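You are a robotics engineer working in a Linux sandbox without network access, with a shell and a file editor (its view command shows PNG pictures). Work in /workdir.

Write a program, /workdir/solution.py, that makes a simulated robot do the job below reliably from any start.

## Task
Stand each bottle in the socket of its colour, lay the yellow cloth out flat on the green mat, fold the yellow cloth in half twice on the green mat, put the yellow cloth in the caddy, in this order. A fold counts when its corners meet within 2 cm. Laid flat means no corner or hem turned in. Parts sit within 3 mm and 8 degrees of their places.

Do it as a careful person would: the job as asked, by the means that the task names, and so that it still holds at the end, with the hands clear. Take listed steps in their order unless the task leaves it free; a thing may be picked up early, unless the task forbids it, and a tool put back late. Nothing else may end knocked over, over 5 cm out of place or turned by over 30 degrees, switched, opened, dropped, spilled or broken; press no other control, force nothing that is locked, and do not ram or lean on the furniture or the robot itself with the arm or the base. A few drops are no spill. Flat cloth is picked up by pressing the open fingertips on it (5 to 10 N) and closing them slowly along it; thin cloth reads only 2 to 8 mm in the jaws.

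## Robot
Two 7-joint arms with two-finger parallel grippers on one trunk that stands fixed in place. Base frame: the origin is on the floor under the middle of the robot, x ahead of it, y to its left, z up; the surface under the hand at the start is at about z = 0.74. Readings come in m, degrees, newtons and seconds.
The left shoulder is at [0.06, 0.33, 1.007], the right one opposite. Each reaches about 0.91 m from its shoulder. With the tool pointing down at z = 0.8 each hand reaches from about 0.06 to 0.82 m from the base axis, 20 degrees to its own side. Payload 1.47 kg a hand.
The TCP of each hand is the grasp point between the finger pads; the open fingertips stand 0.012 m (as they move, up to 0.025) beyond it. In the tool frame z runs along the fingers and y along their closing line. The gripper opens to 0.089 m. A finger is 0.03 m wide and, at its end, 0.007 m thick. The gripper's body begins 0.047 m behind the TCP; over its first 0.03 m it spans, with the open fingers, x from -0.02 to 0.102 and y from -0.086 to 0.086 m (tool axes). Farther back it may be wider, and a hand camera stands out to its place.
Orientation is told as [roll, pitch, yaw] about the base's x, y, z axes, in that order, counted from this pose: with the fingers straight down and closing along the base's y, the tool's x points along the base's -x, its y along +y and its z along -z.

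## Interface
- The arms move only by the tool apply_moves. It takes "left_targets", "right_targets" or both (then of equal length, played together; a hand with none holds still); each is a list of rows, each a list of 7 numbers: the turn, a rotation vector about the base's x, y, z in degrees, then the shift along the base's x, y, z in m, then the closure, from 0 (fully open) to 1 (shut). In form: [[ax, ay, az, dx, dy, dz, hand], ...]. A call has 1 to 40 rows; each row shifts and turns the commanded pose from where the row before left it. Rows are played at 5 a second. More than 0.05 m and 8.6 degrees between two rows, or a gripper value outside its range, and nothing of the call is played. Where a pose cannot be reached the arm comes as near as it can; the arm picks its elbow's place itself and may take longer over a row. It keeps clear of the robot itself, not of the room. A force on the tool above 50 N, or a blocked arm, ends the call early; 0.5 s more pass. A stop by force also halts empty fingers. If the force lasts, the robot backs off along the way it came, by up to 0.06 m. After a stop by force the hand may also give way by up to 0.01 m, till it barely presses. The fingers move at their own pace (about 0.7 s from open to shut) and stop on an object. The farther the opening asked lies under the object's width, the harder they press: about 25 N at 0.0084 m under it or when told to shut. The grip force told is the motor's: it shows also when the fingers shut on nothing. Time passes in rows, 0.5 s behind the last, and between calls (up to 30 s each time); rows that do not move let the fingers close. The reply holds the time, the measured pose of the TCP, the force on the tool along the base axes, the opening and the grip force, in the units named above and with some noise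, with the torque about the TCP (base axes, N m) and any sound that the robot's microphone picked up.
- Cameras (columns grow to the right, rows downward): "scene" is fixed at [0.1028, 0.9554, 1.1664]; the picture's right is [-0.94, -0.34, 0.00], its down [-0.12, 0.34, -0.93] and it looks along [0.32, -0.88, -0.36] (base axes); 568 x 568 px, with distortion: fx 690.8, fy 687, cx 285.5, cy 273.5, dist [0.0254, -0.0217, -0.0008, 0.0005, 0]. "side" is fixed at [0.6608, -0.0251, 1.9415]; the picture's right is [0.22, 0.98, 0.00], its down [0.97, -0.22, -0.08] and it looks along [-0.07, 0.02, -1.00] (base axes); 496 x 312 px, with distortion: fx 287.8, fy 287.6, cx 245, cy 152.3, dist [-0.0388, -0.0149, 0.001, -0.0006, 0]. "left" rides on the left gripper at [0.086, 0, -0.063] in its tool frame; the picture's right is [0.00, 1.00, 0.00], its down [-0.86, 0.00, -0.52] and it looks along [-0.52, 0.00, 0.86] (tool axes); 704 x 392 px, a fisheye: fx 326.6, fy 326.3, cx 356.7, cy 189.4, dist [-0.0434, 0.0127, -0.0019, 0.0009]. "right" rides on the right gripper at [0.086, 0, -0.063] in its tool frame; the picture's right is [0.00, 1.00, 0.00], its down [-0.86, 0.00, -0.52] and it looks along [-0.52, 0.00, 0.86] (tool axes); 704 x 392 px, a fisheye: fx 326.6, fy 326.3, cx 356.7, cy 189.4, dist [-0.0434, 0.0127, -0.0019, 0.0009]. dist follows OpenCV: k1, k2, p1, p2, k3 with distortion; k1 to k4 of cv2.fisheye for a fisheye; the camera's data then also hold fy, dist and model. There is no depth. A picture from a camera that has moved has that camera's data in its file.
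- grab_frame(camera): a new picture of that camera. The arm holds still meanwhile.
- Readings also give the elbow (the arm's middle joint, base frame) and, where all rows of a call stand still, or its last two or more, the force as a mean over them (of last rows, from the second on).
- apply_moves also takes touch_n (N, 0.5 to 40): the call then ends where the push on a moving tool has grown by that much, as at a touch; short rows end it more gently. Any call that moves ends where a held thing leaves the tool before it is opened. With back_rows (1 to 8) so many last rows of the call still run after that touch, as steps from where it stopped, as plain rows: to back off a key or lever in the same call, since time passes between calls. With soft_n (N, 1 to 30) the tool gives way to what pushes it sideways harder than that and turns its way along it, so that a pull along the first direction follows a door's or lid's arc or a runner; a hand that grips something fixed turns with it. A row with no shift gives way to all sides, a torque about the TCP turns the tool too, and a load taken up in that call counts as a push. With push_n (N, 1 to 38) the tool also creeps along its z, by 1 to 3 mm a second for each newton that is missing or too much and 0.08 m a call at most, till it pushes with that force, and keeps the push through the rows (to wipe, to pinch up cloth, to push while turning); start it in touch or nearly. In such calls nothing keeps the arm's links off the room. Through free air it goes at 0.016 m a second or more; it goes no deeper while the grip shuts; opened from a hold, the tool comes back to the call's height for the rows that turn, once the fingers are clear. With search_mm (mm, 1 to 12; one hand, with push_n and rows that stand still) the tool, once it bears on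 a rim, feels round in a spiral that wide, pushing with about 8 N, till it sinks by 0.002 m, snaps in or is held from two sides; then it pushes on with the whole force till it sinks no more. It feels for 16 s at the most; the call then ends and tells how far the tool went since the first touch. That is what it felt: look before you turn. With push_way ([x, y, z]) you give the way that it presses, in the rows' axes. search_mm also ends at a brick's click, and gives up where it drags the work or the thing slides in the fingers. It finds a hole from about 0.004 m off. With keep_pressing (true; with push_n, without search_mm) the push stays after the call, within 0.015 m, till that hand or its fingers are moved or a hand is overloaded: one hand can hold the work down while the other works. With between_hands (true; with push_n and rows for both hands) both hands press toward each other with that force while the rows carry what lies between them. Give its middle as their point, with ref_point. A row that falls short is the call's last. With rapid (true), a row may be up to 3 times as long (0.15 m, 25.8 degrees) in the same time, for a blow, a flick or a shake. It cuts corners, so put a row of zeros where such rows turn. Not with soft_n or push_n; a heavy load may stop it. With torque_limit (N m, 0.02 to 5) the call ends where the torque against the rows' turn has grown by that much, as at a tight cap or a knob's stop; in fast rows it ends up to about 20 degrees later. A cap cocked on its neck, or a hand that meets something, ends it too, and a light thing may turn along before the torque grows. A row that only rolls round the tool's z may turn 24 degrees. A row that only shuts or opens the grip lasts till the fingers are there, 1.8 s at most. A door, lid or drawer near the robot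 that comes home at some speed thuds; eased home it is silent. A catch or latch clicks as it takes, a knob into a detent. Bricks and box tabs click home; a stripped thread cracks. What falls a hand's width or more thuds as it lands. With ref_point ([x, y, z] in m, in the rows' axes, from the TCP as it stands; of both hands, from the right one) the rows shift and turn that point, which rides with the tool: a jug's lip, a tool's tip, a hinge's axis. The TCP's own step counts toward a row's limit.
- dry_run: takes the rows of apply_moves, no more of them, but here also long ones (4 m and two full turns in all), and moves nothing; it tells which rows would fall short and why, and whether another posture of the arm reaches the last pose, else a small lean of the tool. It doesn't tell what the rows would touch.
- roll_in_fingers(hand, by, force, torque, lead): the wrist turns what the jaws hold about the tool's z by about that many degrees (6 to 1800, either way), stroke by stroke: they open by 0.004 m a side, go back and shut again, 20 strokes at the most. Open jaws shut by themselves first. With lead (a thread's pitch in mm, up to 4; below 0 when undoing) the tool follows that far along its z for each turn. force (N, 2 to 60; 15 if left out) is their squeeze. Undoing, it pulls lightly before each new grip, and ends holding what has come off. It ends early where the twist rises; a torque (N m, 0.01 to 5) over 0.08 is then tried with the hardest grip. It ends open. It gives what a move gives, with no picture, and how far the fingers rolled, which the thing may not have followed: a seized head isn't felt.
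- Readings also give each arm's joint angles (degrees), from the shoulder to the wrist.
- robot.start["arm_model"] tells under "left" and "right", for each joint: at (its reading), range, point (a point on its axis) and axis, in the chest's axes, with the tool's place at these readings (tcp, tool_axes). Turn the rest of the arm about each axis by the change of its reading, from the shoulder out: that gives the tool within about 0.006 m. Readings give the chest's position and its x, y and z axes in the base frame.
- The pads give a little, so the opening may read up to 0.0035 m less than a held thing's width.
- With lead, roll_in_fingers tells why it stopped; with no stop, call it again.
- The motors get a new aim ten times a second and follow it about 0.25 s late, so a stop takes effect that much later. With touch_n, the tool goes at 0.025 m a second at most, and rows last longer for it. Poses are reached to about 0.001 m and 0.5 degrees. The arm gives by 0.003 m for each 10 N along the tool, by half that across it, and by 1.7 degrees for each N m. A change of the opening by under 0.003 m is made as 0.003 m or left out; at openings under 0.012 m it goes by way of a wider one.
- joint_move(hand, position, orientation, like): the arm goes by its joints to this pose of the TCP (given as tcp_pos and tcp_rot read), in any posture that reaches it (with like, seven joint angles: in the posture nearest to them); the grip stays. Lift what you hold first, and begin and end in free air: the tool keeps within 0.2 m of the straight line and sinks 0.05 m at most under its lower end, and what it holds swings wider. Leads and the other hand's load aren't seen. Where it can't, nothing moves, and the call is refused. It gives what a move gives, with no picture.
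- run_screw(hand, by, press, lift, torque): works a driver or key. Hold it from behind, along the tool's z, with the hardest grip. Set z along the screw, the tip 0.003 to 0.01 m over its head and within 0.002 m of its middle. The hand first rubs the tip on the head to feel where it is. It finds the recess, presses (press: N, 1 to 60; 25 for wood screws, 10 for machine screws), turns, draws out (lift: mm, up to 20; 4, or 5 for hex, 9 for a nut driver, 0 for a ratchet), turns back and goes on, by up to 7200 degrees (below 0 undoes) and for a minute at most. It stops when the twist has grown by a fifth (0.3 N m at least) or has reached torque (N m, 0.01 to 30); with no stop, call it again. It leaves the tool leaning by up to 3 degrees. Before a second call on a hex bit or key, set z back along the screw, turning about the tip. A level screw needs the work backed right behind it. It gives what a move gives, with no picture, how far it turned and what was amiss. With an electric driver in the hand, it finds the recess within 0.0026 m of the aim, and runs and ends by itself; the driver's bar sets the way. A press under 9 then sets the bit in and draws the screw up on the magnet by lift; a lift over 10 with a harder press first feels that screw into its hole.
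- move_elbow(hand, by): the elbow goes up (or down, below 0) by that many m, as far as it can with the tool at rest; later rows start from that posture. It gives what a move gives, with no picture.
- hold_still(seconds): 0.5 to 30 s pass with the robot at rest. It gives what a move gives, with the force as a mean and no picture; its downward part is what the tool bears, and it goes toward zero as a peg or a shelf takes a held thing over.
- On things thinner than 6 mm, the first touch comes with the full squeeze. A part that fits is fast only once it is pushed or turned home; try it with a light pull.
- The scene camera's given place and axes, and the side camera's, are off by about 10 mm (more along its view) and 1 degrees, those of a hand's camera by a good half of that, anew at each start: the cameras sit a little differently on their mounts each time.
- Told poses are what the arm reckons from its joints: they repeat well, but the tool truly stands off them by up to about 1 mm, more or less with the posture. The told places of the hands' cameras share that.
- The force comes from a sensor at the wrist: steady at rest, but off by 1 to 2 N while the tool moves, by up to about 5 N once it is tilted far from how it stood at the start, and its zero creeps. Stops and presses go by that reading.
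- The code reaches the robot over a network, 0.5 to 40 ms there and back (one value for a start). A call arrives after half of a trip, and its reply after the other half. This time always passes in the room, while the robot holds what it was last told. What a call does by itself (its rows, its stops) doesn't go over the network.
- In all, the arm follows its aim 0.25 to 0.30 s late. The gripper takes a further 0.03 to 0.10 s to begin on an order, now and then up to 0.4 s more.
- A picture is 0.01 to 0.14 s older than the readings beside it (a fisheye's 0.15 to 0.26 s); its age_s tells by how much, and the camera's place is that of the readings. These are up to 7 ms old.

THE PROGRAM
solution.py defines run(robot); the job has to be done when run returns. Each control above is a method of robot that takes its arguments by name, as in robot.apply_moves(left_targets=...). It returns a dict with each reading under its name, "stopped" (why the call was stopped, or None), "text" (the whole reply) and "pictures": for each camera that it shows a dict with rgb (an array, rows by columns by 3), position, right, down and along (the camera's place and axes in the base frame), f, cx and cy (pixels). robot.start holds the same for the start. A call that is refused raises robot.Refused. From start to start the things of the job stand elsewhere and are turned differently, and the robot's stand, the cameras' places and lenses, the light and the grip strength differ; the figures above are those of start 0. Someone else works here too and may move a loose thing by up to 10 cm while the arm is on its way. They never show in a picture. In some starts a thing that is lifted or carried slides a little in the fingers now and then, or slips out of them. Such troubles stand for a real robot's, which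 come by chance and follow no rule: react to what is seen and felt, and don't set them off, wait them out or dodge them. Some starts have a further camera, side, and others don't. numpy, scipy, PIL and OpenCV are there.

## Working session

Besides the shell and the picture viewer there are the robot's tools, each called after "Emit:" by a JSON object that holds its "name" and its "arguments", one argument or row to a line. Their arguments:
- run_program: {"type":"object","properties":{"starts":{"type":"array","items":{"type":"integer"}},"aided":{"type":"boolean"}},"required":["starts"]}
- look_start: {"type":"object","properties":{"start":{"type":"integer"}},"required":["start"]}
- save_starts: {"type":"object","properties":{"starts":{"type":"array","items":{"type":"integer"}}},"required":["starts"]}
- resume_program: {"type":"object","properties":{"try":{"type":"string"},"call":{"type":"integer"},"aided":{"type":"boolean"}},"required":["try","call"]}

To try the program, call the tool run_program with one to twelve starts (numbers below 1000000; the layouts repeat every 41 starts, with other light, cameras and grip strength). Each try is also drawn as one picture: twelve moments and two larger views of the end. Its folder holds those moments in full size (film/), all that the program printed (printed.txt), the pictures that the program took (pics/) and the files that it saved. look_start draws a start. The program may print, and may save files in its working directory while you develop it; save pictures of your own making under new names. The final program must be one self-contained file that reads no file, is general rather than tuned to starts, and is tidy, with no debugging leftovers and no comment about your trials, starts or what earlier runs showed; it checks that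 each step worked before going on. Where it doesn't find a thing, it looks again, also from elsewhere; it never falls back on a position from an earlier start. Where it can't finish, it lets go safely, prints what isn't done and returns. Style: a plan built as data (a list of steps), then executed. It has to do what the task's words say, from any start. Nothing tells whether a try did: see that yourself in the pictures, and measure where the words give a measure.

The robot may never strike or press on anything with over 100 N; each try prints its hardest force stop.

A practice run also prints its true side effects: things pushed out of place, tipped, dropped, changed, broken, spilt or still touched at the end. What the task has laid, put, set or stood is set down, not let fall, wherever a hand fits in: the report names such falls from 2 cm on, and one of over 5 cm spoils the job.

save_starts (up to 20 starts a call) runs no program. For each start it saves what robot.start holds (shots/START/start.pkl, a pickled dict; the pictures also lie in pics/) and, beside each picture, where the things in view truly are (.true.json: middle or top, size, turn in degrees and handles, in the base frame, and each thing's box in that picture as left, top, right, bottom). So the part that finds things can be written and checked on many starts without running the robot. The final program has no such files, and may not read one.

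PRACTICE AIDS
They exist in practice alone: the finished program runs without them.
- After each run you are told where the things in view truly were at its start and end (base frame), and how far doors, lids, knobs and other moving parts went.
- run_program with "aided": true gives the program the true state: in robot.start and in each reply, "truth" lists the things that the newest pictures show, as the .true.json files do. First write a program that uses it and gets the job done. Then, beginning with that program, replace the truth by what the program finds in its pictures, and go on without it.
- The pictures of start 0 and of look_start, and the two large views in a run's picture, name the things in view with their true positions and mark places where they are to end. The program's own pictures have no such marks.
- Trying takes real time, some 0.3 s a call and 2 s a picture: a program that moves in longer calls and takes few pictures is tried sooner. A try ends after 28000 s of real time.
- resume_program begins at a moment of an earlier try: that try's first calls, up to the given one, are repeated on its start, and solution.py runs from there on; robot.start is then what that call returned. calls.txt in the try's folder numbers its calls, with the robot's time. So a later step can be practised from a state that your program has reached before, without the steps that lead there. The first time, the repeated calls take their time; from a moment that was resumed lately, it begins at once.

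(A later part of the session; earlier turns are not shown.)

```bash
cd /workdir/dev; cat src/30_job.py src/40_bottles.py src/45_room.py
```

```text
# ---------------------------------------------------------------- the job

OWN_SIDE = {"left": (0.0, 0.6), "right": (-0.3, 0.15)}     # the y's at which a hand clears the resting one
OUTLOOKS = ((0.0, 0.0), (-0.06, -0.06), (0.05, 0.05))       # where to look from next, when a look has not done


def above(hand, pose, height=HOVER):
    return reachable(hand, replace(pose, tip=at(pose.tip, height)))


class Job:
    """What is known of the table, and the hands that work on it."""

    def __init__(self, robot):
        self.arms = Arms(robot)
        self.mat = None
        self.caddy = None
        self.home = None                    # where the caddy stood at first
        self.bottles = {}
        self.cloth = None
        self.aim = None                     # where the cloth is to be looked for
        self.surveys = 0
        self.spreads = []                   # the cloth's area before each spreading
        self.laid_by = []                   # where the hands let go of it after the last one
        self.touch_ups = 0                  # how often it has been smoothed since
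        self.folded = False                 # whether it has been laid down folded
        self.pinches = 0                    # how often the strip has been pinched for the second fold

    def rest_pose(self, hand):
        tip = vec(0.36, 0.46, 0.98) if hand == "left" else vec(0.27, -0.32, 1.0)
        return Pose(tip, 180.0 * SIDE[hand], vec(0, 0), OPEN)

    def rise(self, *hands, height=0.2):
        poses = {h: self.arms.pose(h) for h in hands}
        low = {h: above(h, p, height) for h, p in poses.items() if p.tip[2] < TABLE + height - 0.005}
        if low:
            self.arms.travel(low)

    def rest(self, hand):
        if norm(self.arms.pose(hand).tip - self.rest_pose(hand).tip) > 0.02:
            self.rise(hand)
            self.arms.travel({hand: self.rest_pose(hand)})

    def look_from(self, hand, xy, height=0.2, yaw=180.0):
        self.rest(OTHER[hand])
        self.rise(hand)
        pose = self.arms.viewpoint(hand, xy, height, yaw * SIDE[hand])
        pose.tip[1] = np.clip(pose.tip[1], *OWN_SIDE[hand])
        self.arms.travel({hand: reachable(hand, pose)}, rest=2)
        return self.arms.look(hand)

    def look_with_both(self, xy, apart, gap):
        self.rise(*HANDS)
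        self.arms.travel({h: self.arms.viewpoint(h, xy + vec(0, SIDE[h] * apart / 2), 0.32, 180.0 * SIDE[h], gap=gap)
                          for h in HANDS}, rest=2)
        return [self.arms.look(h) for h in HANDS]

    def look_at_cloth(self):
        """Looks at the cloth from both hands, again and from elsewhere until all of it shows."""
        xy, self.cloth = self.mat[0] + (0.2, MAT[1] - 0.2) if self.aim is None else self.aim, None
        for aside in (*OUTLOOKS, (0.0, -0.25), (0.0, 0.0)):
            cloth = Cloth(self.look_with_both(np.clip(xy + aside, (0.34, -0.05), (0.6, 0.4)), 0.34, 0.014), self.mat)
            if cloth.found:
                self.cloth = cloth
                self.aim = xy = cloth.middle
                if cloth.whole:
                    break
        if not self.cloth:
            raise Trouble("the cloth is not to be seen")


def survey(job):
    """Finds the mat, the caddy and the bottles, and sets the hands' cameras right by the caddy's rings."""
    aside = vec(*OUTLOOKS[job.surveys % len(OUTLOOKS)])
    job.surveys += 1
    job.bottles = {}
    views = job.look_with_both(vec(0.52, 0.05) + aside, 0.4, OPEN)
    guesses = [caddy for caddy in (job.caddy, spot_caddy(views)) if caddy is not None]
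    job.caddy = None
    if not guesses:
        raise Trouble("the caddy is not to be seen")
    caddy, _ = max((fit_caddy(views, guess) for guess in guesses), key=lambda fit: fit[1])
    middle = in_caddy(caddy, (0.04, -0.04)) + aside / 2
    for hand in HANDS[::-1]:
        for yaw, outward in ((250, 0.06), (160, 0.0), (70, 0.0)):
            views.append(job.look_from(hand, middle + vec(0, outward * SIDE[hand]), yaw=yaw))
    caddy, edges = fit_caddy(views, caddy, list(job.arms.mount.values()))
    job.mat = find_mat(views[:2])
    if edges < 600 or job.mat is None:
        job.arms.mount = {hand: np.zeros(6) for hand in HANDS}
        raise Trouble("the caddy or the mat is not to be seen")
    job.caddy, job.home = caddy, caddy if job.home is None else job.home
    job.bottles = find_bottles(views[2:], caddy[:2], 0.3)
    if len(job.bottles) < len(BOTTLES):
        raise Trouble("a bottle is not to be seen")


# ---------------------------------------------------------------- the bottles

LOW_CARRY, HIGH_CARRY = 0.035, 0.135        # lifts that clear the caddy's rim, and the other bottles


def bottle_points(places, without=None):
    """Points all over these bottles."""
    shapes = [circles(at(xy, FLOOR), UP, np.vstack([b.profile[1::2], (b.top, 0.002)]), 12)[0]
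              for b, xy in places.items() if b != without]
    return np.vstack([np.zeros((0, 3)), *shapes])


@dataclass
class Hold:
    """A hand round an upright bottle at xy, leaning about its closing line."""
    bottle: Bottle
    xy: np.ndarray
    yaw: float
    lean: float

    def pose(self, lift=0.0, shut=False):
        pose = Pose(vec(0, 0, 0), self.yaw, self.lean * heading(self.yaw), 0.0 if shut else 2 * self.bottle.radius + 0.016)
        return replace(pose, tip=at(self.xy, max(FLOOR + self.bottle.top - 0.040, 0.068) + lift) + TIP * pose.axes[:, 2])

    def toward(self, other, t):
        return replace(self, xy=self.xy + t * (other.xy - self.xy), yaw=self.yaw + t * (other.yaw - self.yaw))


def plan_carry(job, bottle, lift):
    """The hand and its holds at the bottle and at the socket that leave the most room, or None."""
    source, target = job.bottles[bottle], in_caddy(job.caddy, bottle.socket)
    others = bottle_points(job.bottles, bottle)
    if lift < HIGH_CARRY and any(to_segment(xy, source, target) < b.radius + bottle.radius + 0.008
                                 for b, xy in job.bottles.items() if b != bottle):
        return None
    options = []
    for hand in HANDS:
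        astray = max(abs(y - np.clip(y, *OWN_SIDE[hand])) for y in (source[1], target[1]))
        for lean in (0, -12, 12, -24, 24):
            ends = []
            for xy in (source, target):
                holds = [Hold(bottle, xy, yaw * SIDE[hand], lean) for yaw in range(0, 360, 15)]
                holds = [h for h in holds if yaw_fits(hand, h.pose(), 50) and slack(hand, h.pose(lift)) > 0.004]
                ends.append([(min(clearance(h.pose(), others), 0.012), h) for h in holds])
            options += [(min(a, b) + 0.1 * (a + b) - 2e-5 * abs(p.yaw - q.yaw) - 2e-4 * abs(lean) - 0.2 * astray
                         - 1e-5 * abs(p.yaw - easy_yaw(hand, source)), hand, p, q)
                        for a, p in ends[0] for b, q in ends[1] if min(a, b) > 0.002]
    for _, hand, grasp, seat in sorted(options, key=lambda o: -o[0])[:40]:
        way = (replace(grasp.toward(seat, t).pose(lift), gap=2 * bottle.radius) for t in np.linspace(0, 1, 10))
        if all(clearance(pose, others) > 0.004 for pose in way):
            return hand, grasp, seat, lift
    return None


def seated(job, bottle):
    return bottle in job.bottles and norm(job.bottles[bottle] - in_caddy(job.caddy, bottle.socket)) < 0.005


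def grips(arms, hand, bottle):
    return abs(arms.gap(hand) - 2 * bottle.radius) < 0.004


def take_bottle(job, hand, grasp, way):
    """Looks at the bottle once more from over it and grips it. Gives the hold."""
    arms, bottle = job.arms, grasp.bottle
    job.rest(OTHER[hand])
    job.rise(hand, height=HOVER)
    arms.travel({hand: above(hand, grasp.pose())}, rest=2)
    xy, share = fit_bottle([arms.look(hand)], bottle, job.bottles.pop(bottle))
    if share < 0.35 or norm(xy - grasp.xy) > 0.006:
        raise Trouble(f"the {bottle.name} bottle is not where it was")
    grasp = replace(grasp, xy=xy)
    arms.tuck(hand, [grasp.pose(), *way])
    arms.go({hand: [above(hand, grasp.pose(), HOVER - 0.015), grasp.pose(0.04), grasp.pose()]}, step=0.01, touch_n=5)
    if arms.touched:
        raise Trouble(f"the hand met something at the {bottle.name} bottle")
    arms.set_gap([hand], 0.0)
    if not grips(arms, hand, bottle):
        raise Trouble(f"the fingers missed the {bottle.name} bottle")
    return grasp


def leave_bottle(job, hand, hold):
    """Opens, rises and looks where the bottle stands."""
    arms, pose = job.arms, replace(job.arms.pose(hand), gap=hold.pose().gap)
    arms.set_gap([hand], pose.gap, rest=2)
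    arms.go({hand: [pose.shifted(0.04 * UP), above(hand, pose, max(HOVER, pose.tip[2] - TABLE + 0.04))]}, step=0.02, rest=2)
    xy, share = fit_bottle([arms.look(hand)], hold.bottle, hold.xy)
    if share > 0.35:
        job.bottles[hold.bottle] = xy


def carry_bottle(job, hand, grasp, seat, lift):
    """Takes the bottle over its socket, gently and feeling for it. Gives the share of the way that it came."""
    arms, way = job.arms, seat.xy - grasp.xy
    arms.go({hand: grasp.pose(lift, True)}, step=0.012)
    legs = int(max(norm(way) / 0.035, abs(seat.yaw - grasp.yaw) / 40)) + 1
    for leg in range(legs):
        if arms.touched or not grips(arms, hand, grasp.bottle):
            break
        arms.go({hand: grasp.toward(seat, (leg + 1) / legs).pose(lift, True)}, step=0.005, touch_n=2.5)
    return np.clip((arms.pose(hand).tcp[:2] - grasp.xy) @ way / (way @ way), 0, 1)


def stand_bottle(job):
    """Stands the bottle that is easiest to get at in its socket."""
    arms, waiting = job.arms, [b for b in job.bottles if not seated(job, b)]
    plans = (plan_carry(job, b, lift) for lift in (LOW_CARRY, HIGH_CARRY) for b in waiting)
    hand, grasp, seat, lift = next(filter(None, plans), (None,) * 4)
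    if hand is None:
        raise Trouble("the hands can't get at any bottle")
    grasp = take_bottle(job, hand, grasp, [grasp.pose(lift), seat.pose(lift), seat.pose(), above(hand, seat.pose())])
    share, length = carry_bottle(job, hand, grasp, seat, lift), norm(seat.xy - grasp.xy)
    if (1 - share) * length < 0.005:
        arms.go({hand: seat.pose(-0.004, True)}, step=0.004, touch_n=4)
        if arms.pose(hand).tip[2] > seat.pose(0.015).tip[2] and grips(arms, hand, seat.bottle):
            arms.play({hand: [[0] * 7] * 3}, push_n=8, push_way=[0, 0, -1], search_mm=6)
        leave_bottle(job, hand, seat)
        return
    room = TRAY - grasp.bottle.radius - 0.006
    share = max(share - 0.01 / length * arms.touched, 0)
    while share > 0 and (abs(turned(grasp.toward(seat, share).xy - job.caddy[:2], -job.caddy[2])) > room).any():
        share = max(share - 0.02, 0)
    spot = grasp.toward(seat, share)
    if arms.holds(hand):
        arms.go({hand: spot.pose(lift + 0.004, True)}, step=0.005)
        arms.go({hand: spot.pose(-0.004, True)}, step=0.004, touch_n=3)
    leave_bottle(job, hand, spot)
    raise Trouble(f"the {spot.bottle.name} bottle slid in the fingers")


def bottles_stand(job):
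    return all(seated(job, bottle) for bottle in BOTTLES)


# ---------------------------------------------------------------- making room

FREE_WALLS = (vec(-0.107, 0.0), vec(0.0, 0.118))        # the middles of the tray's walls that no socket stands at
CADDY_WEIGHT = vec(0.06, -0.05)                         # its centre of mass with the bottles in their sockets
LANE_WIDTH = CLOTH + 0.10


def wall_grips(job, way):
    """Hands and poses astride a wall of the tray, in line with the caddy's weight, the best first."""
    local = turned(way, -job.caddy[2])
    wall = max(FREE_WALLS, key=lambda w: abs(unit(w) @ local))
    normal = unit(wall)
    in_line = CADDY_WEIGHT + local * ((wall - CADDY_WEIGHT) @ normal) / (local @ normal)
    bottles, options = bottle_points(job.bottles), []
    for along in np.linspace(-0.07, 0.07, 15):
        spot = wall + along * across(normal)
        tip = at(in_caddy(job.caddy, spot), RIM - 0.015)
        near_cloth = job.cloth.covers(tip[:2] + 0.025 * heading(np.arange(0, 360, 30))).any()
        for hand in HANDS:
            for yaw in bearing(across(normal)) + job.caddy[2] + np.arange(-720, 720, 180):
                pose = Pose(tip, yaw, gap=0.022)
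                ends = (pose, pose.shifted(np.append(way, 0)))
                if yaw_fits(hand, pose, 40) and all(slack(hand, p) > 0 for p in ends) and clearance(pose, bottles) > 0.006:
                    astray = max(abs(p.tip[1] - np.clip(p.tip[1], *OWN_SIDE[hand])) for p in ends)
                    cost = norm(spot - in_line) + astray + 0.1 * near_cloth + 1e-4 * abs(yaw - easy_yaw(hand, tip))
                    options.append((cost, hand, pose))
    return [option[1:] for option in sorted(options, key=lambda o: o[0])]


def slide_caddy(job, way):
    """Takes the caddy by its wall, slides it that far and looks where it has come to."""
    arms, grips_found = job.arms, wall_grips(job, way)
    if not grips_found:
        raise Trouble("the hands can't get at the caddy's wall")
    hand, pose = grips_found[0]
    job.rest(OTHER[hand])
    job.rise(hand, height=HOVER)
    end = pose.shifted(np.append(way, 0))
    arms.tuck(hand, [above(hand, pose), pose, end])
    arms.go({hand: [above(hand, pose), pose.shifted(0.03 * UP)]})
    arms.go({hand: pose}, step=0.005, touch_n=4)
    if arms.touched:
        raise Trouble("the hand met something at the caddy's wall")
    arms.set_gap([hand], 0.0)
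    job.bottles = {}
    arms.go({hand: replace(end, gap=0.0)}, step=0.006, rest=1)
    arms.set_gap([hand], pose.gap)
    arms.go({hand: [end.shifted(0.04 * UP), above(hand, end)]})
    caddy = job.caddy + np.append(way, 0)
    views = [job.look_from(hand, in_caddy(caddy, (0.04, -0.04)), yaw=yaw) for yaw in (150, 220)]
    job.caddy, _ = fit_caddy(views, caddy)
    places = {bottle: fit_bottle(views, bottle, in_caddy(job.caddy, bottle.socket)) for bottle in BOTTLES}
    job.bottles = {bottle: xy for bottle, (xy, share) in places.items() if share > 0.35}


def room_wanted(job):
    """How far to the right the caddy has to go to leave the cloth a lane."""
    ys = caddy_corners(job.caddy)[:, 1]
    return min(ys.max() - (job.mat[1][1] - LANE_WIDTH), ys.min() - job.mat[0][1] + 0.003)


def make_room(job):
    slide_caddy(job, vec(0, -room_wanted(job)))


def has_room(job):
    return bottles_stand(job) and room_wanted(job) < 0.012


def put_caddy_back(job):
    slide_caddy(job, (job.home - job.caddy)[:2])


def caddy_is_back(job):
    return bottles_stand(job) and folded_twice(job) and norm((job.home - job.caddy)[:2]) < 0.015
```

```bash
cd /workdir/dev; cat src/50_spread.py src/60_fold.py src/70_plan.py
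```

```text
# ---------------------------------------------------------------- handling the cloth

CORNER_GAP, CORNER_DEPTH = 0.045, 0.016
HANG = 0.35                                 # fingertips that high hold a hem with the cloth clear of the table


def obstacles(job):
    """Points on the bottles and along the caddy's rim."""
    corners = caddy_corners(job.caddy)
    rim = np.vstack([np.linspace(a, b, 25) for a, b in zip(corners, np.roll(corners, -1, axis=0))])
    return np.vstack([bottle_points(job.bottles), at(rim, RIM), at(rim, RIM / 2)])


def lane(job):
    """The y of the middle of the strip of the mat that the cloth is worked on."""
    left, right = job.mat[1][1], caddy_corners(job.caddy)[:, 1].max()
    return max(left - 0.03 - CLOTH / 2, right + 0.06 + CLOTH / 2)


def pinch_pose(hand, xy, yaw, gap, points):
    """The pose of the open fingertips on the table round xy that leans least, or None."""
    for lean in sorted(range(-36, 37, 4), key=abs):
        pose = Pose(at(xy + heading(yaw) * np.clip(lean / 15, -1, 1) * 0.008, 0.015 * abs(np.sin(np.radians(lean)))),
                    yaw, lean * heading(yaw), gap)
        if slack(hand, pose) > 0.002 and yaw_fits(hand, pose) and clearance(pose, points) > 0.004:
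            return pose
    return None


def press(job, poses, force, onward=()):
    """Sets the fingertips on the cloth with that force, the elbows placed for the stations that follow."""
    arms = job.arms
    if None in poses.values():
        raise Trouble("the hands can't get at the cloth")
    arms.travel({h: above(h, p) for h, p in poses.items()})
    for hand, pose in poses.items():
        arms.tuck(hand, [pose, *(station[hand] for station in onward)])
    arms.go({h: [p.shifted(0.05 * UP), p.shifted(0.014 * UP)] for h, p in poses.items()})
    arms.go({h: p.shifted(0.003 * UP) for h, p in poses.items()}, step=0.004, touch_n=3)
    arms.play({h: [[0] * 6 + [p.gap]] * 3 for h, p in poses.items()}, push_n=force, push_way=[0, 0, -1])


def pinch(job, poses, onward=()):
    """Presses the open fingertips on the cloth and closes them slowly along it."""
    press(job, poses, 7.5, onward)
    gaps = (*np.arange(max(p.gap for p in poses.values()) - 0.004, 0.011, -0.004), 0.0)
    job.arms.play({h: [[0] * 6 + [gap] for gap in gaps] for h in poses}, push_n=7.5, push_way=[0, 0, -1])
    if not all(job.arms.holds(h) for h in poses):
        raise Trouble("the fingers missed the cloth")


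def carry(job, stations, **options):
    """Takes the hands that hold the cloth through these stations."""
    hands = list(stations[0])
    job.arms.go({h: [reachable(h, replace(s[h], gap=0.0)) for s in stations] for h in hands}, **options)
    if job.arms.lost or not all(job.arms.holds(h) for h in hands):
        raise Trouble("the cloth slipped from the fingers")


def drape(job, hand):
    """Lifts the cloth clear with one hand and lays it down lengthwise in the lane."""
    pose, near, y = job.arms.pose(hand), job.mat[0][0], lane(job) - 0.08 * (hand == "right")
    tips = (at(pose.tip, max(pose.tip[2] - TABLE, 0.3)), at((near + 0.06, y), 0.47), at((near + 0.09, y), 0.34),
            at((near + 0.3, y + 0.02), 0.025))
    job.aim, job.laid_by = vec(near + 0.17, y), []
    carry(job, [{hand: Pose(tip, pose.yaw)} for tip in tips], step=0.03)
    job.arms.set_gap([hand], 0.03, rest=1)


# ---------------------------------------------------------------- spreading the cloth

@dataclass
class Grasp:
    """Both hands' poses at two corners of the cloth, and their yaws once it hangs between them."""
    poses: dict
    yaws: dict
    corners: tuple
    worth: float


def corner_poses(hand, corner, turn, points):
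    """Ways to pinch a corner that is then to be turned by about so much: (cost, pose, yaw at the end)."""
    for end in (90.0 * SIDE[hand], 270.0 * SIDE[hand]):
        for skew in (0, -15, 15, -30, 30):
            centre = corner.place + CORNER_DEPTH * corner.inward
            pose = pinch_pose(hand, centre, end - turn + skew, CORNER_GAP, points)
            if pose:
                yield abs(skew) / 60 + (norm(pose.lean) / 36) ** 2 + 0.3 * (abs(end) > 180), pose, end


def plan_grasp(job, cloth):
    """The most promising two corners that the hands can pinch, or None."""
    points, corners = obstacles(job), [c for c in cloth.corners() if c.promise > -1]
    options = []
    for first, second in permutations(corners, 2):
        held = [any(norm(corner.place - xy) < 0.07 for xy in job.laid_by) for corner in (first, second)]
        worth = first.promise + second.promise + cloth.hem_promise(first, second) - 4 * all(held)
        options += [(worth, first, second, 1), (worth - 1.0, second, first, -1)]
    best = None
    for worth, right, left, face in sorted(options, key=lambda o: -o[0]):
        swing = wrap(90 - bearing(left.place - right.place))
        if abs(swing) > 115 or (best and worth < best.worth):
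            continue
        ways = []
        for hand, corner in zip(HANDS, (left, right)):
            turn = swing + wrap(90 + 90 * face - bearing(corner.inward) - swing, -45 * face * SIDE[hand])
            ways.append(list(corner_poses(hand, corner, turn, points)))
        for (a, p, p_end), (b, q, q_end) in sorted(((x, y) for x in ways[0] for y in ways[1]), key=lambda w: w[0][0] + w[1][0]):
            if min(clearance(p, gripper_points(q)), clearance(q, gripper_points(p))) > 0.02:
                value = worth - a - b - (swing / 115) ** 2
                if not best or value > best.worth:
                    best = Grasp({"left": p, "right": q}, {"left": p_end, "right": q_end}, (left, right), value)
                break
    return best


def between_hands(yaws, x, y, span, height, turn=0, roll=0, lean=0):
    """Poses for the hands that hold a hem across the table: turned outward, leaning inward and back."""
    return {h: reachable(h, Pose(at((x, y + SIDE[h] * span / 2), height), yaws[h] + SIDE[h] * turn,
                                 vec(-lean, -SIDE[h] * roll), 0.0)) for h in HANDS}


def spread(job, grasp):
    """Lifts the cloth by two corners, draws it taut, and pulls it onto the table over the front edge."""
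    arms, near, y = job.arms, job.mat[0][0], lane(job)
    pinch(job, grasp.poses, [between_hands(grasp.yaws, 0.40, y, span, HANG, roll=28) for span in (0.2, 0.38)])
    hem = grasp.poses["left"].tip - grasp.poses["right"].tip
    eased = {h: arms.pose(h).shifted(-0.015 * SIDE[h] * unit(hem)) for h in HANDS}
    carry(job, [{h: p.shifted(lift * UP) for h, p in eased.items()} for lift in (0.02, 0.08)], step=0.03)
    span = np.clip(norm(hem) - 0.04, 0.19, 0.3)
    carry(job, [between_hands(grasp.yaws, 0.40, y, span, HANG, roll=28)])
    carry(job, [between_hands(grasp.yaws, 0.40, y, 0.44, HANG, roll=28)], step=0.003, touch_n=2)
    span = norm(arms.pose("left").tip - arms.pose("right").tip) - 0.008
    y += max(span - CLOTH, 0) / 3
    depth = CLOTH + 0.035 if span < CLOTH + 0.02 else 0.8 * CLOTH
    job.aim = vec(near + depth - CLOTH / 2, y)
    stations = [(-0.05, HANG - 0.03, 0, 28, 0), (-0.05, min(depth, CLOTH) - 0.10, 0, 28, 0), (0.07, 0.11, 20, 20, 5),
                (depth - 0.10, 0.06, 40, 10, -5), (depth - 0.02, 0.03, 45, 0, -25), (depth - 0.03, 0.014, 45, 0, -30)]
    carry(job, [between_hands(grasp.yaws, near + x, y, span, *rest) for x, *rest in stations], step=0.03)
    job.laid_by = [arms.pose(h).tip[:2] for h in HANDS]
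    arms.set_gap(HANDS, 0.04, rest=1)
    arms.go({h: reachable(h, arms.pose(h).shifted(0.06 * UP)) for h in HANDS}, step=0.02)


def shake_out(job, corners, depth, gap):
    """Lifts the cloth by the first of these corners that a hand gets at, else by its middle, and lays it down anew."""
    points = obstacles(job)
    spots = [(c.place + depth * c.inward, bearing(c.inward)) for c in corners]
    spots += [(job.cloth.middle, way) for way in (0, 45, 90, 135)]
    poses = ((hand, pinch_pose(hand, xy, wrap(way + 90 + flip, 180 * SIDE[hand]), gap, points))
             for xy, way in spots for hand in HANDS for flip in (0, 180))
    hand, pose = next(((h, p) for h, p in poses if p), ("left", None))
    job.rest(OTHER[hand])
    pinch(job, {hand: pose})
    drape(job, hand)


def unfold(job):
    """Takes the top layer alone, by a narrow pinch at the loose corner, so that the folds fall open."""
    job.folded, job.spreads = False, []
    shake_out(job, sorted(job.cloth.corners(), key=lambda c: c.place[0]), 0.028, 0.03)


def draw_back(job, length):
    """Presses on the two near corners and draws the cloth toward the robot, so that the far ones trail out flat."""
    cloth, box = job.cloth, job.cloth.box()
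    left, right = sorted(box[np.argsort(box[:, 0])[:2]], key=lambda corner: -corner[1])
    way = across(unit(left - right))
    poses = {h: reachable(h, Pose(at(corner + 0.035 * unit(cloth.middle - corner)), bearing(way * -1) + 90 * SIDE[h], gap=0.0))
             for h, corner in zip(HANDS, (left, right))}
    press(job, poses, 3)
    job.arms.play({h: [[0, 0, 0, *(way * length / 8), 0, 0]] * 8 for h in HANDS}, push_n=3, push_way=[0, 0, -1])


def iron(job, corner, flaw):
    """Holds the cloth down with one fingertip while the other one, as the hand opens, strokes a corner out."""
    arms, inward, points = job.arms, unit(job.cloth.middle - corner), obstacles(job)
    stroke = min(2 * flaw + 0.028, 0.072)
    holding, yaws = corner + (stroke + 0.014) * inward, bearing(inward) + np.arange(-630, 631, 180)
    ends = ((hand, pinch_pose(hand, holding - (0.012 + stroke) / 2 * inward, yaw, 0.012 + stroke, points))
            for hand in HANDS for yaw in sorted(yaws, key=lambda y: abs(y - arms.pose(hand).yaw)))
    hand, end = next(((h, p) for h, p in ends if p), ("left", None))
    job.rest(OTHER[hand])
    job.rise(hand, height=HOVER)
    press(job, {hand: end and end.shifted(np.append(stroke / 2 * inward, 0), gap=0.012)}, 6)
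    rows = [[0, 0, 0, *(-0.002 * inward), 0, gap] for gap in np.arange(0.016, end.gap + 0.001, 0.004)]
    arms.play({hand: rows}, push_n=6, push_way=[0, 0, -1])


def flatten(job):
    """Does what brings the cloth nearer to lying flat."""
    cloth = job.cloth
    if job.folded and cloth.area < 0.7 * CLOTH ** 2:
        return unfold(job)
    if cloth.fits(CLOTH, CLOTH, 0.025, 0.02, 0.045) and job.touch_ups < 3:
        job.touch_ups += 1
        flawed = [(corner, flaw) for corner, flaw in cloth.corner_flaws() if flaw > 0.007]
        room = min(cloth.box()[:, 0].min() - job.mat[0][0] - 0.006, 0.045)
        if room > 0.015 and job.touch_ups == 1:
            draw_back(job, room)
        else:
            for corner, flaw in flawed:
                iron(job, corner, flaw)
        return
    if cloth.area > 0.93 * CLOTH ** 2:
        job.laid_by = []
    job.touch_ups = 0
    job.spreads.append(cloth.area)
    stuck = len(job.spreads) > 3 and max(job.spreads[-3:]) < min(job.spreads[-4] + 0.03 * CLOTH ** 2, 0.93 * CLOTH ** 2)
    grasp = None if stuck else plan_grasp(job, cloth)
    if grasp:
        spread(job, grasp)
    else:
        corners = sorted(cloth.corners(), key=lambda c: -c.promise)
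        job.spreads += [0.0] * 3
        shake_out(job, corners[len(job.spreads) % max(len(corners), 1):], CORNER_DEPTH, CORNER_GAP)


def on_mat(job):
    box = job.cloth.box()
    return ((box > job.mat[0] - 0.008) & (box < job.mat[1] + 0.008)).all()


def lies_flat(job):
    """The more has been tried, the less is asked of the corners' tips."""
    flaw = 0.008 + 0.001 * job.touch_ups + min(0.001 * len(job.spreads), 0.005)
    return on_mat(job) and job.cloth.fits(CLOTH, CLOTH, 0.010, 0.014, flaw)


# ---------------------------------------------------------------- folding the cloth

# The ways of the fingertips that pull two hanging halves over the front edge onto the mat: x from it, height, lean.
FIRST_LAY = ((-0.05, 0.16, 0), (-0.05, 0.06, 0), (0.01, 0.04, 20), (0.07, 0.025, 35), (0.195, 0.016, 40))
SECOND_LAY = ((-0.055, 0.22, 0), (-0.05, 0.13, 0), (0.01, 0.055, 20), (0.07, 0.028, 35), (0.25, 0.02, 35))
SECOND_GAPS = (0.058, 0.052, 0.064)         # the openings that the strip is pinched with, try by try
DIAGONAL = 38                               # the angle between the second fold and the way that it is pulled


def midline(cloth):
    """The middles of the right and the left side of the cloth's box."""
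    box = cloth.box()
    middles = (box + np.roll(box, 1, axis=0)) / 2
    right = np.argmin(middles[:, 1])
    return middles[right], middles[right - 2]


def leave_fold(job, hands, gap):
    """Opens with the lower finger staying where it is, and draws the fingers out from the fold."""
    arms, ways = job.arms, {}
    job.folded = True
    for hand in hands:
        pose = arms.pose(hand)
        rising = pose.axes[:, 1] * np.sign(pose.axes[2, 1])
        ways[hand] = pose.shifted(rising * gap / 2, gap=gap)
    arms.play({h: [[0, 0, 0, *(p.tip - arms.pose(h).tip) / 2, gap]] * 2 for h, p in ways.items()})
    arms.go({h: [reachable(h, p.shifted(vec(*-0.035 * unit(p.lean), rise))) for rise in (0.005, 0.08)]
             for h, p in ways.items()}, step=0.03)


def fold_first(job):
    """Lifts the cloth by both ends of its midline and pulls the two halves onto the mat together."""
    arms, near, points = job.arms, job.mat[0][0], obstacles(job)
    right, left = midline(job.cloth)
    way = unit(left - right)
    pinch(job, {"left": pinch_pose("left", left - 0.025 * way, bearing(way), 0.05, points),
                "right": pinch_pose("right", right + 0.025 * way, bearing(way) - 180, 0.05, points)})
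    span = norm(arms.pose("left").tip[:2] - arms.pose("right").tip[:2]) - 0.002
    yaws = {h: 90.0 * SIDE[h] for h in HANDS}
    carry(job, [between_hands(yaws, *(left + right) / 2, span, 0.16)], step=0.025)
    job.aim = vec(near + 0.12, lane(job))
    carry(job, [between_hands(yaws, near + x, lane(job), span, height, lean=lean) for x, height, lean in FIRST_LAY], step=0.025)
    leave_fold(job, HANDS, 0.024)


def fold_second(job):
    """Lifts the strip by the middle of its fold, so that it hangs by its diagonal, and pulls it onto the mat."""
    arms, (right, left) = job.arms, midline(job.cloth)
    forward, gap = -across(unit(left - right)), SECOND_GAPS[job.pinches % len(SECOND_GAPS)]
    job.pinches += 1
    job.rest("right")
    pose = pinch_pose("left", (left + right) / 2 + (CLOTH / 4 - 0.021) * forward, bearing(forward) + 180, gap, obstacles(job))
    pinch(job, {"left": pose})
    if arms.gap("left") > 0.0095:
        arms.play({"left": [[0] * 6 + [g] for g in np.arange(0.016, gap + 0.005, 0.004)]}, push_n=7.5, push_way=[0, 0, -1])
        raise Trouble("the cloth bunched in the fingers")
    carry(job, [{"left": pose.shifted(SECOND_LAY[0][1] * UP, lean=DIAGONAL * forward)}], step=0.02)
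    near, y = job.mat[0][0], job.mat[1][1] - 0.15
    job.aim = vec(near + 0.15, y)
    carry(job, [{"left": Pose.of(at((near + x, y), height), Rotation.from_euler("zxy", (90, -DIAGONAL, lean), degrees=True), 90)}
                for x, height, lean in SECOND_LAY], step=0.02)
    leave_fold(job, ["left"], 0.03)


def folded_once(job):
    return on_mat(job) and job.cloth.fits(CLOTH / 2, CLOTH, 0.012, np.array([0.012, 0.012, 0.018, 0.018]), 0.012)


def folded_twice(job):
    return on_mat(job) and job.cloth.fits(CLOTH / 2, CLOTH / 2, 0.012, 0.016, 0.014)


# ---------------------------------------------------------------- into the caddy

def scoop(job):
    """Slides the lower finger under the last fold, shuts the upper one on it and lifts."""
    arms, hand, box = job.arms, "left", job.cloth.box()
    middles = (box + np.roll(box, 1, axis=0)) / 2
    k = np.argmax(middles @ heading(DIAGONAL))
    out = unit(across(box[k - 1] - box[k]))
    hold = Pose(vec(0, 0, 0), bearing(out) + 90, -40 * out)
    rising = hold.axes[:, 1] * np.sign(hold.axes[2, 1])

    def lower_finger(beyond, height, gap):
        return reachable(hand, replace(hold, tip=at(middles[k] + beyond * out, height) + rising * gap / 2, gap=gap))

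    job.rest("right")
    arms.travel({hand: [above(hand, lower_finger(0.025, 0, 0.035)), lower_finger(0.025, 0.03, 0.035), lower_finger(0.018, 0.007, 0.035)]})
    arms.go({hand: lower_finger(-0.018, 0.005, 0.035)}, step=0.008)
    arms.go({hand: replace(lower_finger(-0.024, 0.009, 0.004), gap=0.0)}, step=0.004)
    carry(job, [{hand: replace(hold, tip=at(middles[k] - back * out, height), lean=-lean * out)}
                for back, height, lean in ((0.05, 0.06, 25), (0.10, 0.19, 0))], step=0.02)


def plan_entry(job, hand):
    """The way of the hand that sweeps the hanging cloth into the tray over a free wall."""
    points, options = bottle_points(job.bottles), []
    for wall in FREE_WALLS:
        edge, way = in_caddy(job.caddy, wall), -turned(unit(wall), job.caddy[2])
        depth = norm(wall) + 0.058
        for yaw in bearing(way) + 90 + np.arange(-720, 721, 180):
            for lean in (20, 10, 0, -10, -20):
                stations = ((-0.025, 0.155, 0), (0.02, 0.125, 10), (0.09, 0.065, 20), (depth - 0.025, 0.035, (20 + lean) / 2), (depth, 0.024, lean))
                poses = [reachable(hand, Pose(at(edge + d * way, height), yaw, -tilt * way, 0.0)) for d, height, tilt in stations]
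                room = min(clearance(replace(p, gap=0.02), points) for p in poses)
                if room > 0.006 and all(yaw_fits(hand, p) for p in poses):
                    cost = (0.01 * norm(poses[-1].lean + 20 * way) + 0.001 * abs(yaw - 90) - 10 * min(room, 0.015)
                            - 10 * norm(wall) - min(p.tip[1] for p in poses))
                    options.append((cost, poses))
    if not options:
        raise Trouble("the hand can't get into the tray")
    return min(options, key=lambda o: o[0])[1]


def stow(job):
    arms, hand = job.arms, "left"
    poses = plan_entry(job, hand)
    scoop(job)
    job.aim = job.caddy[:2]
    carry(job, [{hand: p} for p in (above(hand, arms.pose(hand), 0.30), above(hand, poses[0], 0.30), poses[0])], step=0.03)
    carry(job, [{hand: p} for p in poses[1:]], step=0.015)
    arms.set_gap([hand], 0.02, rest=1)
    arms.go({hand: [replace(above(hand, poses[-1], h), gap=0.02) for h in (0.06, 0.2)]}, step=0.015)


def stowed(job):
    inside = abs(turned(job.cloth.outline - job.caddy[:2], -job.caddy[2])) < TRAY + 0.004
    return bottles_stand(job) and job.cloth.whole and inside.all()


# ---------------------------------------------------------------- the plan

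@dataclass(frozen=True)
class Step:
    name: str
    do: Callable                            # one try at it
    done: Callable                          # whether it has worked, by what was last seen
    tries: int


PLAN = (
    Step("stand each bottle in its socket", stand_bottle, bottles_stand, 20),
    Step("make room for the cloth", make_room, has_room, 5),
    Step("lay the cloth out flat", flatten, lies_flat, 20),
    Step("fold the cloth in half", fold_first, folded_once, 6),
    Step("fold the cloth in half again", fold_second, folded_twice, 5),
    Step("put the caddy back in its place", put_caddy_back, caddy_is_back, 5),
    Step("put the cloth in the caddy", stow, stowed, 4),
)


def let_go_safely(job, failures):
    """Sets down what the hands hold and takes them up."""
    arms = job.arms
    last = next((h for h in HANDS if arms.holds(h)), "left")
    for hand in (OTHER[last], last):
        pose = arms.pose(hand)
        with suppress(*failures):
            if hand == last and arms.holds(hand):
                if arms.gap(hand) > 0.018:
                    arms.go({hand: replace(pose, tip=at(pose.tip, RIM))}, step=0.005, touch_n=4)
                elif pose.tip[2] > TABLE + 0.04:
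                    job.rest(OTHER[hand])
                    drape(job, hand)
        with suppress(*failures):
            if arms.asked_gap[hand] == 0:
                arms.set_gap([hand], min(arms.gap(hand) + 0.02, OPEN), rest=1)
            job.rise(hand)


def look_over(job, failures):
    """Looks for what is not known, and at the cloth once the bottles stand. Tells whether all was found."""
    for _ in range(4):
        try:
            if len(job.bottles) < len(BOTTLES):
                survey(job)
            if bottles_stand(job):
                job.look_at_cloth()
            return True
        except failures as trouble:
            print(f"Looking again: {trouble}")
            let_go_safely(job, failures)
    return False


def next_step(job, index):
    """Goes on past the steps that have worked, or back to one whose result is gone."""
    if not bottles_stand(job):
        return 0
    while index < len(PLAN) and PLAN[index].done(job):
        index += 1
    while 0 < index < len(PLAN) and not PLAN[index - 1].done(job):
        index -= 1
    return index


def run(robot):
    job, failures = Job(robot), (Trouble, robot.Refused)
    index, tries = 0, Counter()
    while look_over(job, failures):
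        index = next_step(job, index)
        if index == len(PLAN) or tries[index] == PLAN[index].tries:
            break
        tries[index] += 1
        try:
            PLAN[index].do(job)
        except failures as trouble:
            print(f"Trouble at '{PLAN[index].name}': {trouble}")
            let_go_safely(job, failures)
    for step in PLAN[index:]:
        print(f"Not done: {step.name}")
```

```bash
cd /workdir/dev; cat src/20_caddy.py src/25_cloth.py
```

```text
# ---------------------------------------------------------------- seeing the caddy and the bottles

FLOOR = 0.004                               # the caddy's floor, above the table
RIM = 0.031                                 # the top of the sockets and of the tray's wall
TRAY = vec(0.105, 0.116)                    # half the tray's inside; the caddy's axes start at its middle
CADDY_BOX = (vec(-0.109, -0.192), vec(0.181, 0.120))


@dataclass(frozen=True)
class Bottle:
    name: str
    hue: float
    radius: float
    height: float                           # of its cap's top
    nozzle: float
    socket: tuple                           # in the caddy's axes

    @property
    def shoulder(self):
        return self.height - 0.0225

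    @property
    def top(self):
        return self.height + self.nozzle

    @property
    def profile(self):
        """Circles (height, radius) that make up its shape."""
        return np.array([*((z, self.radius) for z in np.linspace(0.001, self.shoulder, 16)),
                         (self.shoulder + 0.0055, 0.87 * self.radius),
                         *((self.height - z, 0.011) for z in (0.0115, 0.008, 0.004, 0.0))])


BOTTLES = (
    Bottle("red", 4, 0.021, 0.097, 0.017, (-0.0497, -0.154)),
    Bottle("purple", 276, 0.018, 0.101, 0.0, (0.0503, -0.154)),
    Bottle("white", None, 0.0155, 0.093, 0.017, (0.1453, -0.1534)),
    Bottle("blue", 219, 0.0225, 0.118, 0.0, (0.145, 0.0846)),
    Bottle("orange", 24, 0.020, 0.108, 0.0, (0.1452, -0.0694)),
    Bottle("green", 132, 0.0155, 0.093, 0.017, (0.1452, 0.0086)),
)
SOCKET_PLAY, SOCKET_WALL = 0.0017, 0.0033


def in_caddy(caddy, local):
    """Base-frame places of points given in the axes of the caddy (x, y, yaw)."""
    return caddy[:2] + turned(local, caddy[2])


def caddy_corners(caddy):
    (x0, y0), (x1, y1) = CADDY_BOX
    return in_caddy(caddy, np.array([(x0, y0), (x1, y0), (x1, y1), (x0, y1)]))


def circles(base, axis, profile, count=40):
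    """Points on circles round an axis, and their outward directions."""
    first = unit(np.cross(axis, vec(0.3, 1, 0.01)))
    around = heading(np.arange(count) * 360.0 / count) @ np.array([first, np.cross(axis, first)])
    points = base + profile[:, :1, None] * axis + profile[:, 1:, None] * around
    return points.reshape(-1, 3), np.tile(around, (len(profile), 1))


def depth_in_discs(view, points, base, axis, profile):
    """How far inside each circle the line of sight to each point passes."""
    rays = points - view.place
    reach = ((base - view.place) @ axis + profile[:, 0]) / (rays @ axis)[:, None]
    crossings = view.place + reach[..., None] * rays[:, None]
    return profile[:, 1] - norm(crossings - base - profile[:, :1] * axis)


def outline(view, base, profile, axis=UP):
    """Points on the outline of a turned shape as the view sees it, and their outward directions."""
    points, outward = circles(base, axis, profile)
    free = depth_in_discs(view, points, base, axis, profile).max(axis=1) < 0.0001
    return points[free], outward[free]


def socket_outline(view, base, bottle):
    """The outline of a socket and of the floor seen through it."""
    inner = bottle.radius + SOCKET_PLAY
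    points, outward = outline(view, base, np.array([(z, inner + SOCKET_WALL) for z in np.linspace(0, RIM - FLOOR, 6)]))
    bore = np.array([(0, inner), (RIM - FLOOR, inner)])
    edge, away = circles(base, UP, bore)
    open_ = depth_in_discs(view, edge, base, UP, bore).min(axis=1) > -0.0001
    return np.vstack([points, edge[open_]]), np.vstack([outward, -away[open_]])


def measure_edges(view, hue, points, outward, reach):
    """Finds where the colour ends near each point. Gives which were found, their pixels and normals."""
    pixels = view.project(points)
    tangent = np.cross(outward, UP)
    normals = unit(across(view.project(points + 0.001 * tangent) - pixels))
    normals *= np.sign(((view.project(points + 0.001 * outward) - pixels) * normals).sum(axis=1))[:, None]
    steps = np.arange(-reach - 2, reach + 2.1, 0.5)
    line = pixels[:, None] + steps[:, None] * normals[:, None]
    rgb = sample(view.rgb, line)
    if hue is None:
        strength = rgb.min(axis=2)
    else:
        tint = cv2.cvtColor(np.float32([[[hue, 1, 1]]]), cv2.COLOR_HSV2RGB)[0, 0]
        strength = rgb @ unit(tint - tint.mean())
    drop = strength[:, :-4] - strength[:, 4:]
    own = sample(view.colour(hue), line)
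    best = np.argmax(drop * np.exp(-0.5 * (steps[2:-2] / reach) ** 2), axis=1).clip(2, drop.shape[1] - 3)
    rows = np.arange(len(best))
    before, middle, after = (drop[rows, best + k] for k in (-1, 0, 1))
    bend = np.maximum(2 * middle - before - after, 1e-6)
    offset = steps[best + 2] + 0.5 * np.clip(0.5 * (after - before) / bend, -1, 1)
    found = (middle > 10) & (own[rows, best - 1] > 0.4) & (own[rows, best + 6] < 0.5) & view.inside(pixels)
    return found, pixels + offset[:, None] * normals, normals


def spot_caddy(views):
    """The rough pose of the caddy, by its six rings, or None."""
    grid = Grid((0.15, -0.5), (1.0, 0.6), 0.003)
    pixels = [v.project(at(grid.xy, RIM)) for v in views]
    maps = []
    for bottle in BOTTLES:
        r = bottle.radius + SOCKET_PLAY
        scores = []
        for view, px in zip(views, pixels):
            own = sample(view.colour(bottle.hue), px)
            scores.append(grid.ring_mean(own, r - 0.002, r + 0.004) - 0.5 * grid.ring_mean(own, 0, 0.5 * r)
                          - grid.ring_mean(own, r + 0.012, r + 0.020))
        maps.append(ndimage.gaussian_filter(ndimage.maximum_filter(np.max(scores, axis=0).clip(0), 5), 1.5))
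    best = (0.0, None)
    for yaw in range(0, 360, 3):
        total = sum(np.roll(m, np.round(-turned(b.socket, yaw) / grid.cell).astype(int), (0, 1))
                    for m, b in zip(maps, BOTTLES))
        xy, score = grid.peak(total)
        if score > best[0]:
            best = (score, vec(*xy, yaw))
    return best[1]


def fit_caddy(views, caddy, mounts=(), reaches=(9, 4, 2.5)):
    """Refines the caddy's pose, and these camera mounts with it. Gives the pose and the count of edges that agree."""
    def unpack(x):
        for k, mount in enumerate(mounts):
            mount[:] = x[4 + 6 * k:10 + 6 * k]
        return x[:3]

    def misfit(x):
        pose = unpack(x)
        parts = [((view.project(at(in_caddy(pose, local[:, :2]), local[:, 2:])) - pixels) * normals).sum(axis=1) + x[3]
                 for view, local, pixels, normals in edges]
        return np.concatenate([*parts, (x - start)[:4] / vec(0.02, 0.02, 5, 1), x[4:] / spread])

    spread = np.tile([0.009] * 3 + [0.005] * 3, len(mounts))
    x = start = np.concatenate([caddy, [0.0], *mounts])
    for reach in reaches:
        edges = []
        for view in views:
            rows = []
            for bottle in BOTTLES:
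                points, outward = socket_outline(view, at(in_caddy(x[:3], bottle.socket), FLOOR), bottle)
                found, pixels, normals = measure_edges(view, bottle.hue, points, outward, reach)
                local = np.column_stack([turned(points[:, :2] - x[:2], -x[2]), points[:, 2] - TABLE])
                rows.append(np.hstack([local, pixels, normals])[found])
            edges.append((view, *np.split(np.vstack(rows), [3, 5], axis=1)))
        fit = least_squares(misfit, x, loss="cauchy", f_scale=reach / 4, x_scale="jac")
        x = fit.x
        unpack(x)
    return x[:3], int((abs(fit.fun[:-len(x)]) < 1).sum())


def fit_place(views, hue, shape, xy, reaches=(9, 4, 2.5)):
    """Refines the place of a thing whose outline shape(view, xy) gives. Also gives the share that agrees."""
    def misfit(x):
        parts = [((view.project(points + vec(*x[:2], 0)) - pixels) * normals).sum(axis=1) + x[2]
                 for view, points, pixels, normals in edges]
        return np.concatenate([*parts, x / vec(0.01, 0.01, 0.1)])

    for reach in reaches:
        edges, expected = [], 0
        for view in views:
            points, outward = shape(view, xy)
            found, pixels, normals = measure_edges(view, hue, points, outward, reach)
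            edges.append((view, points[found], pixels[found], normals[found]))
            expected += view.inside(pixels).sum()
        fit = least_squares(misfit, np.zeros(3), loss="cauchy", f_scale=reach / 4, x_scale="jac")
        xy = xy + fit.x[:2]
    return xy, (abs(fit.fun[:-3]) < 1.5).sum() / max(expected, 12)


def fit_bottle(views, bottle, xy):
    """The place of a standing bottle, by the part of it above the label."""
    def shape(view, xy):
        points, outward = outline(view, at(xy, FLOOR), bottle.profile)
        upper = points[:, 2] > TABLE + FLOOR + bottle.shoulder - (0.035 if bottle.hue is None else 0.008)
        return points[upper], outward[upper]

    return fit_place(views, bottle.hue, shape, xy)


def find_bottles(views, near, within):
    """The places of the standing bottles that these views show within that distance of a point."""
    grid = Grid(np.asarray(near) - within, np.asarray(near) + within, 0.003)
    taken = [np.zeros(v.hue.shape, np.uint8) for v in views]
    places = {}
    for bottle in sorted(BOTTLES, key=lambda b: b.hue is None):
        score, r = 0, bottle.radius
        for view, mask in zip(views, taken):
            own = view.colour(bottle.hue) * (mask == 0 if bottle.hue is None else 1)
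            shoulder = sample(own, view.project(at(grid.xy, FLOOR + bottle.shoulder + 0.004)))
            cap = sample(own, view.project(at(grid.xy, FLOOR + bottle.height)))
            score = score + (grid.ring_mean(shoulder, 0, 0.85 * r) * grid.ring_mean(cap, 0, 0.009)
                             - grid.ring_mean(shoulder, r + 0.004, r + 0.011)).clip(0)
        tries = []
        for _ in range(3):
            xy, value = grid.peak(score)
            if value > 0.15:
                tries.append(fit_bottle(views, bottle, xy))
            score = score * (norm(grid.xy - xy) > 0.015)
        xy, share = max(tries, key=lambda t: t[1], default=(None, 0))
        if share > 0.35:
            places[bottle] = xy
            for view, mask in zip(views, taken):
                shape = view.project(circles(at(xy, FLOOR), UP, bottle.profile + (0, 0.002))[0])
                cv2.fillConvexPoly(mask, cv2.convexHull(np.int32(shape)), 1)
    return {b: places[b] for b in BOTTLES if b in places}


# ---------------------------------------------------------------- seeing the mat and the cloth

CLOTH = 0.31                                # the length of the cloth's hems
MAT = vec(0.54, 0.75)


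def largest(mask):
    labels, count = ndimage.label(mask)
    return labels == 1 + np.argmax(np.bincount(labels.ravel(), minlength=2)[1:]) if count else mask


def find_mat(views):
    """The mat's near right and far left corners, by its near and left edges, or None."""
    grid = Grid((0.1, -0.5), (1.0, 0.7), 0.003)
    seen = np.zeros(grid.shape, bool)
    for view in views:
        red, yellow = view.tones()
        pixels = view.project(at(grid.xy))
        seen |= (sample(np.hypot(red, yellow) < 0.09, pixels) > 0.5) & view.inside(pixels)
    xy = grid.xy[largest(ndimage.binary_opening(seen, iterations=3))]
    if len(xy) * grid.cell ** 2 < 0.08:
        return None
    near_right = vec(np.percentile(xy[:, 0], 0.5) - 0.002, np.percentile(xy[:, 1], 99.5) + 0.002 - MAT[1])
    return near_right, near_right + MAT


def fit_line(points):
    """A point on the best line through these points, its direction from first to last, and the largest miss."""
    middle = points.mean(axis=0)
    way = np.linalg.svd(points - middle, full_matrices=False)[2][0]
    way = way * np.sign(way @ (points[-1] - points[0]) or 1)
    return middle, way, float(abs((points - middle) @ across(way)).max())


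def crossing(first, second):
    (a, u, _), (b, v, _) = first, second
    return a + u * ((b - a) @ across(v)) / (u @ across(v) or 1e-9)


@dataclass
class Corner:
    """A point of the cloth's outline that may be one of its own corners."""
    place: np.ndarray
    inward: np.ndarray
    angle: float
    index: int                              # along the outline
    promise: float


class Cloth:
    """The cloth's footprint: the spots that the nearest view shows yellow, where the others roughly agree."""
    STEP = 0.002

    def __init__(self, views, mat, height=0.002):
        self.grid = grid = Grid((0.1, -0.35), (0.95, 0.8), 0.0015)
        on_mat = ((grid.xy > mat[0] + 0.008) & (grid.xy < mat[1] - 0.008)).all(axis=-1)
        nearest, mask, agreed = np.full(grid.shape, 9.0), np.zeros(grid.shape, bool), np.ones(grid.shape, bool)
        for view in views:
            pixels = view.project(at(grid.xy, height))
            red, yellow, light = (sample(image, pixels) for image in (*view.tones(), view.val))
            own = (yellow > 0.40) | ndimage.binary_erosion(on_mat & (red > 0.18) & (yellow > 0.08))
            own &= (red > 0.02) & (red < 0.34 + 0.17 * yellow) & (light > 0.1)
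            distance = np.where(view.clear(pixels), norm(grid.xy - view.place[:2]), 9.0)
            mask = np.where(distance < nearest, own, mask)
            agreed &= ndimage.binary_dilation(own | (distance > 0.5), iterations=4)
            nearest = np.minimum(nearest, distance)
        unseen = nearest > 1
        self.mask = ndimage.binary_fill_holes(largest(ndimage.binary_opening(mask & agreed)))
        self.area = self.mask.sum() * grid.cell ** 2
        self.found = self.area > 0.06 * CLOTH ** 2
        if self.found:
            self.whole = not (ndimage.binary_dilation(self.mask, iterations=2) & unseen).any()
            self.middle = grid.xy[self.mask].mean(axis=0)
            self.outline = self.trace()
            back, ahead = (unit(np.roll(self.outline, k, axis=0) - self.outline) for k in (10, -10))
            self.angles = np.degrees(np.arctan2((across(ahead) * back).sum(axis=1), (ahead * back).sum(axis=1))) % 360

    def trace(self):
        """The outline in even steps, counterclockwise."""
        contour = max(cv2.findContours(np.uint8(self.mask), cv2.RETR_EXTERNAL, cv2.CHAIN_APPROX_NONE)[0], key=len)
        points = self.grid.low + self.grid.cell * contour[:, 0, ::-1]
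        points = points if cv2.contourArea(np.float32(points), True) > 0 else points[::-1]
        points = ndimage.gaussian_filter1d(points, 0.8, axis=0, mode="wrap")
        points = np.vstack([points, points[:1]])
        run = np.append(0, np.cumsum(norm(np.diff(points, axis=0))))
        steps = np.arange(0, run[-1] - self.STEP / 2, self.STEP)
        return np.column_stack([np.interp(steps, run, points[:, k]) for k in (0, 1)])

    def stretch(self, index, start, end):
        """The outline between two distances from one of its points."""
        count = round(abs(end - start) / self.STEP) + 1
        return self.outline[(index + np.round(np.linspace(start, end, count) / self.STEP).astype(int)) % len(self.outline)]

    def covers(self, xy):
        return self.grid.read(self.mask, xy) > 0.5

    def corners(self):
        """The outline's sharp, outward turns, counterclockwise."""
        angle, found = self.angles, []
        for index in np.flatnonzero((angle == ndimage.minimum_filter1d(angle, 21, mode="wrap")) & (angle < 140)):
            sides = [fit_line(self.stretch(index, 0.006 * sign, 0.04 * sign)) for sign in (1, -1)]
            opening = (bearing(sides[1][1]) - bearing(sides[0][1])) % 360
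            blunt = norm(crossing(*sides) - self.outline[index]) * np.sin(np.radians(min(opening, 90) / 2))
            doubt = (max(opening - 95, 0) / 20 + max(80 - opening, 0) / 60 + min(blunt / 0.004, 2)
                     + min(max(side[2] for side in sides) / 0.004, 1))
            found.append(Corner(self.outline[index], heading(bearing(sides[0][1]) + opening / 2), opening, index, 3 - doubt))
        return found

    def hem_promise(self, first, second):
        """How much the outline from one corner on to another looks like one hem."""
        angles = np.roll(self.angles, -first.index)[:(second.index - first.index) % len(self.angles)]
        length, span = len(angles) * self.STEP, norm(second.place - first.place)
        kinks = (abs(angles[10:-10] - 175) - 15).clip(0).sum() / 10
        return 8 * min(span, CLOTH) - 30 * max(span - CLOTH - 0.015, 0) - 15 * max(length - CLOTH - 0.02, 0) - kinks / 30

    def box(self):
        """The corners, counterclockwise, of the four straight sides that fit the outline."""
        corners = cv2.boxPoints(cv2.minAreaRect(np.float32(self.outline * 1000))).astype(float) / 1000
        corners = corners if cv2.contourArea(np.float32(corners), True) > 0 else corners[::-1]
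        for reach in (0.03, 0.012):
            lines = []
            for a, b in zip(corners, np.roll(corners, -1, axis=0)):
                along, aside = (self.outline - a) @ unit(b - a), (self.outline - a) @ across(unit(b - a))
                near = np.flatnonzero((abs(along / norm(b - a) - 0.5) < 0.38) & (abs(aside) < reach))
                lines.append(fit_line(self.outline[near[np.argsort(along[near])]] if len(near) > 15 else np.array([a, b])))
            corners = np.array([crossing(lines[k - 1], lines[k]) for k in range(4)])
        return corners

    def flaw(self):
        """How far the outline is off its box at the worst."""
        box = self.box()
        rim = np.vstack([np.linspace(a, b, 100, endpoint=False) for a, b in zip(box, np.roll(box, -1, axis=0))])
        apart = norm(rim[:, None] - self.outline)
        return max(apart.min(axis=0).max(), apart.min(axis=1).max())

    def corner_flaws(self):
        """The corners of its box, each with how far the cloth stays off it."""
        return [(corner, norm(self.outline - corner).min()) for corner in self.box()]

    def sides(self):
        """The lengths of its box's sides, the shortest first."""
        box = self.box()
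        return np.sort(norm(box - np.roll(box, 1, axis=0)))

    def fits(self, width, length, under, over, flaw):
        """Whether it is a rectangle of that size, within these bounds."""
        beyond = self.sides() - (width, width, length, length)
        return self.whole and ((-under < beyond) & (beyond < over)).all() and self.flaw() < flaw
```

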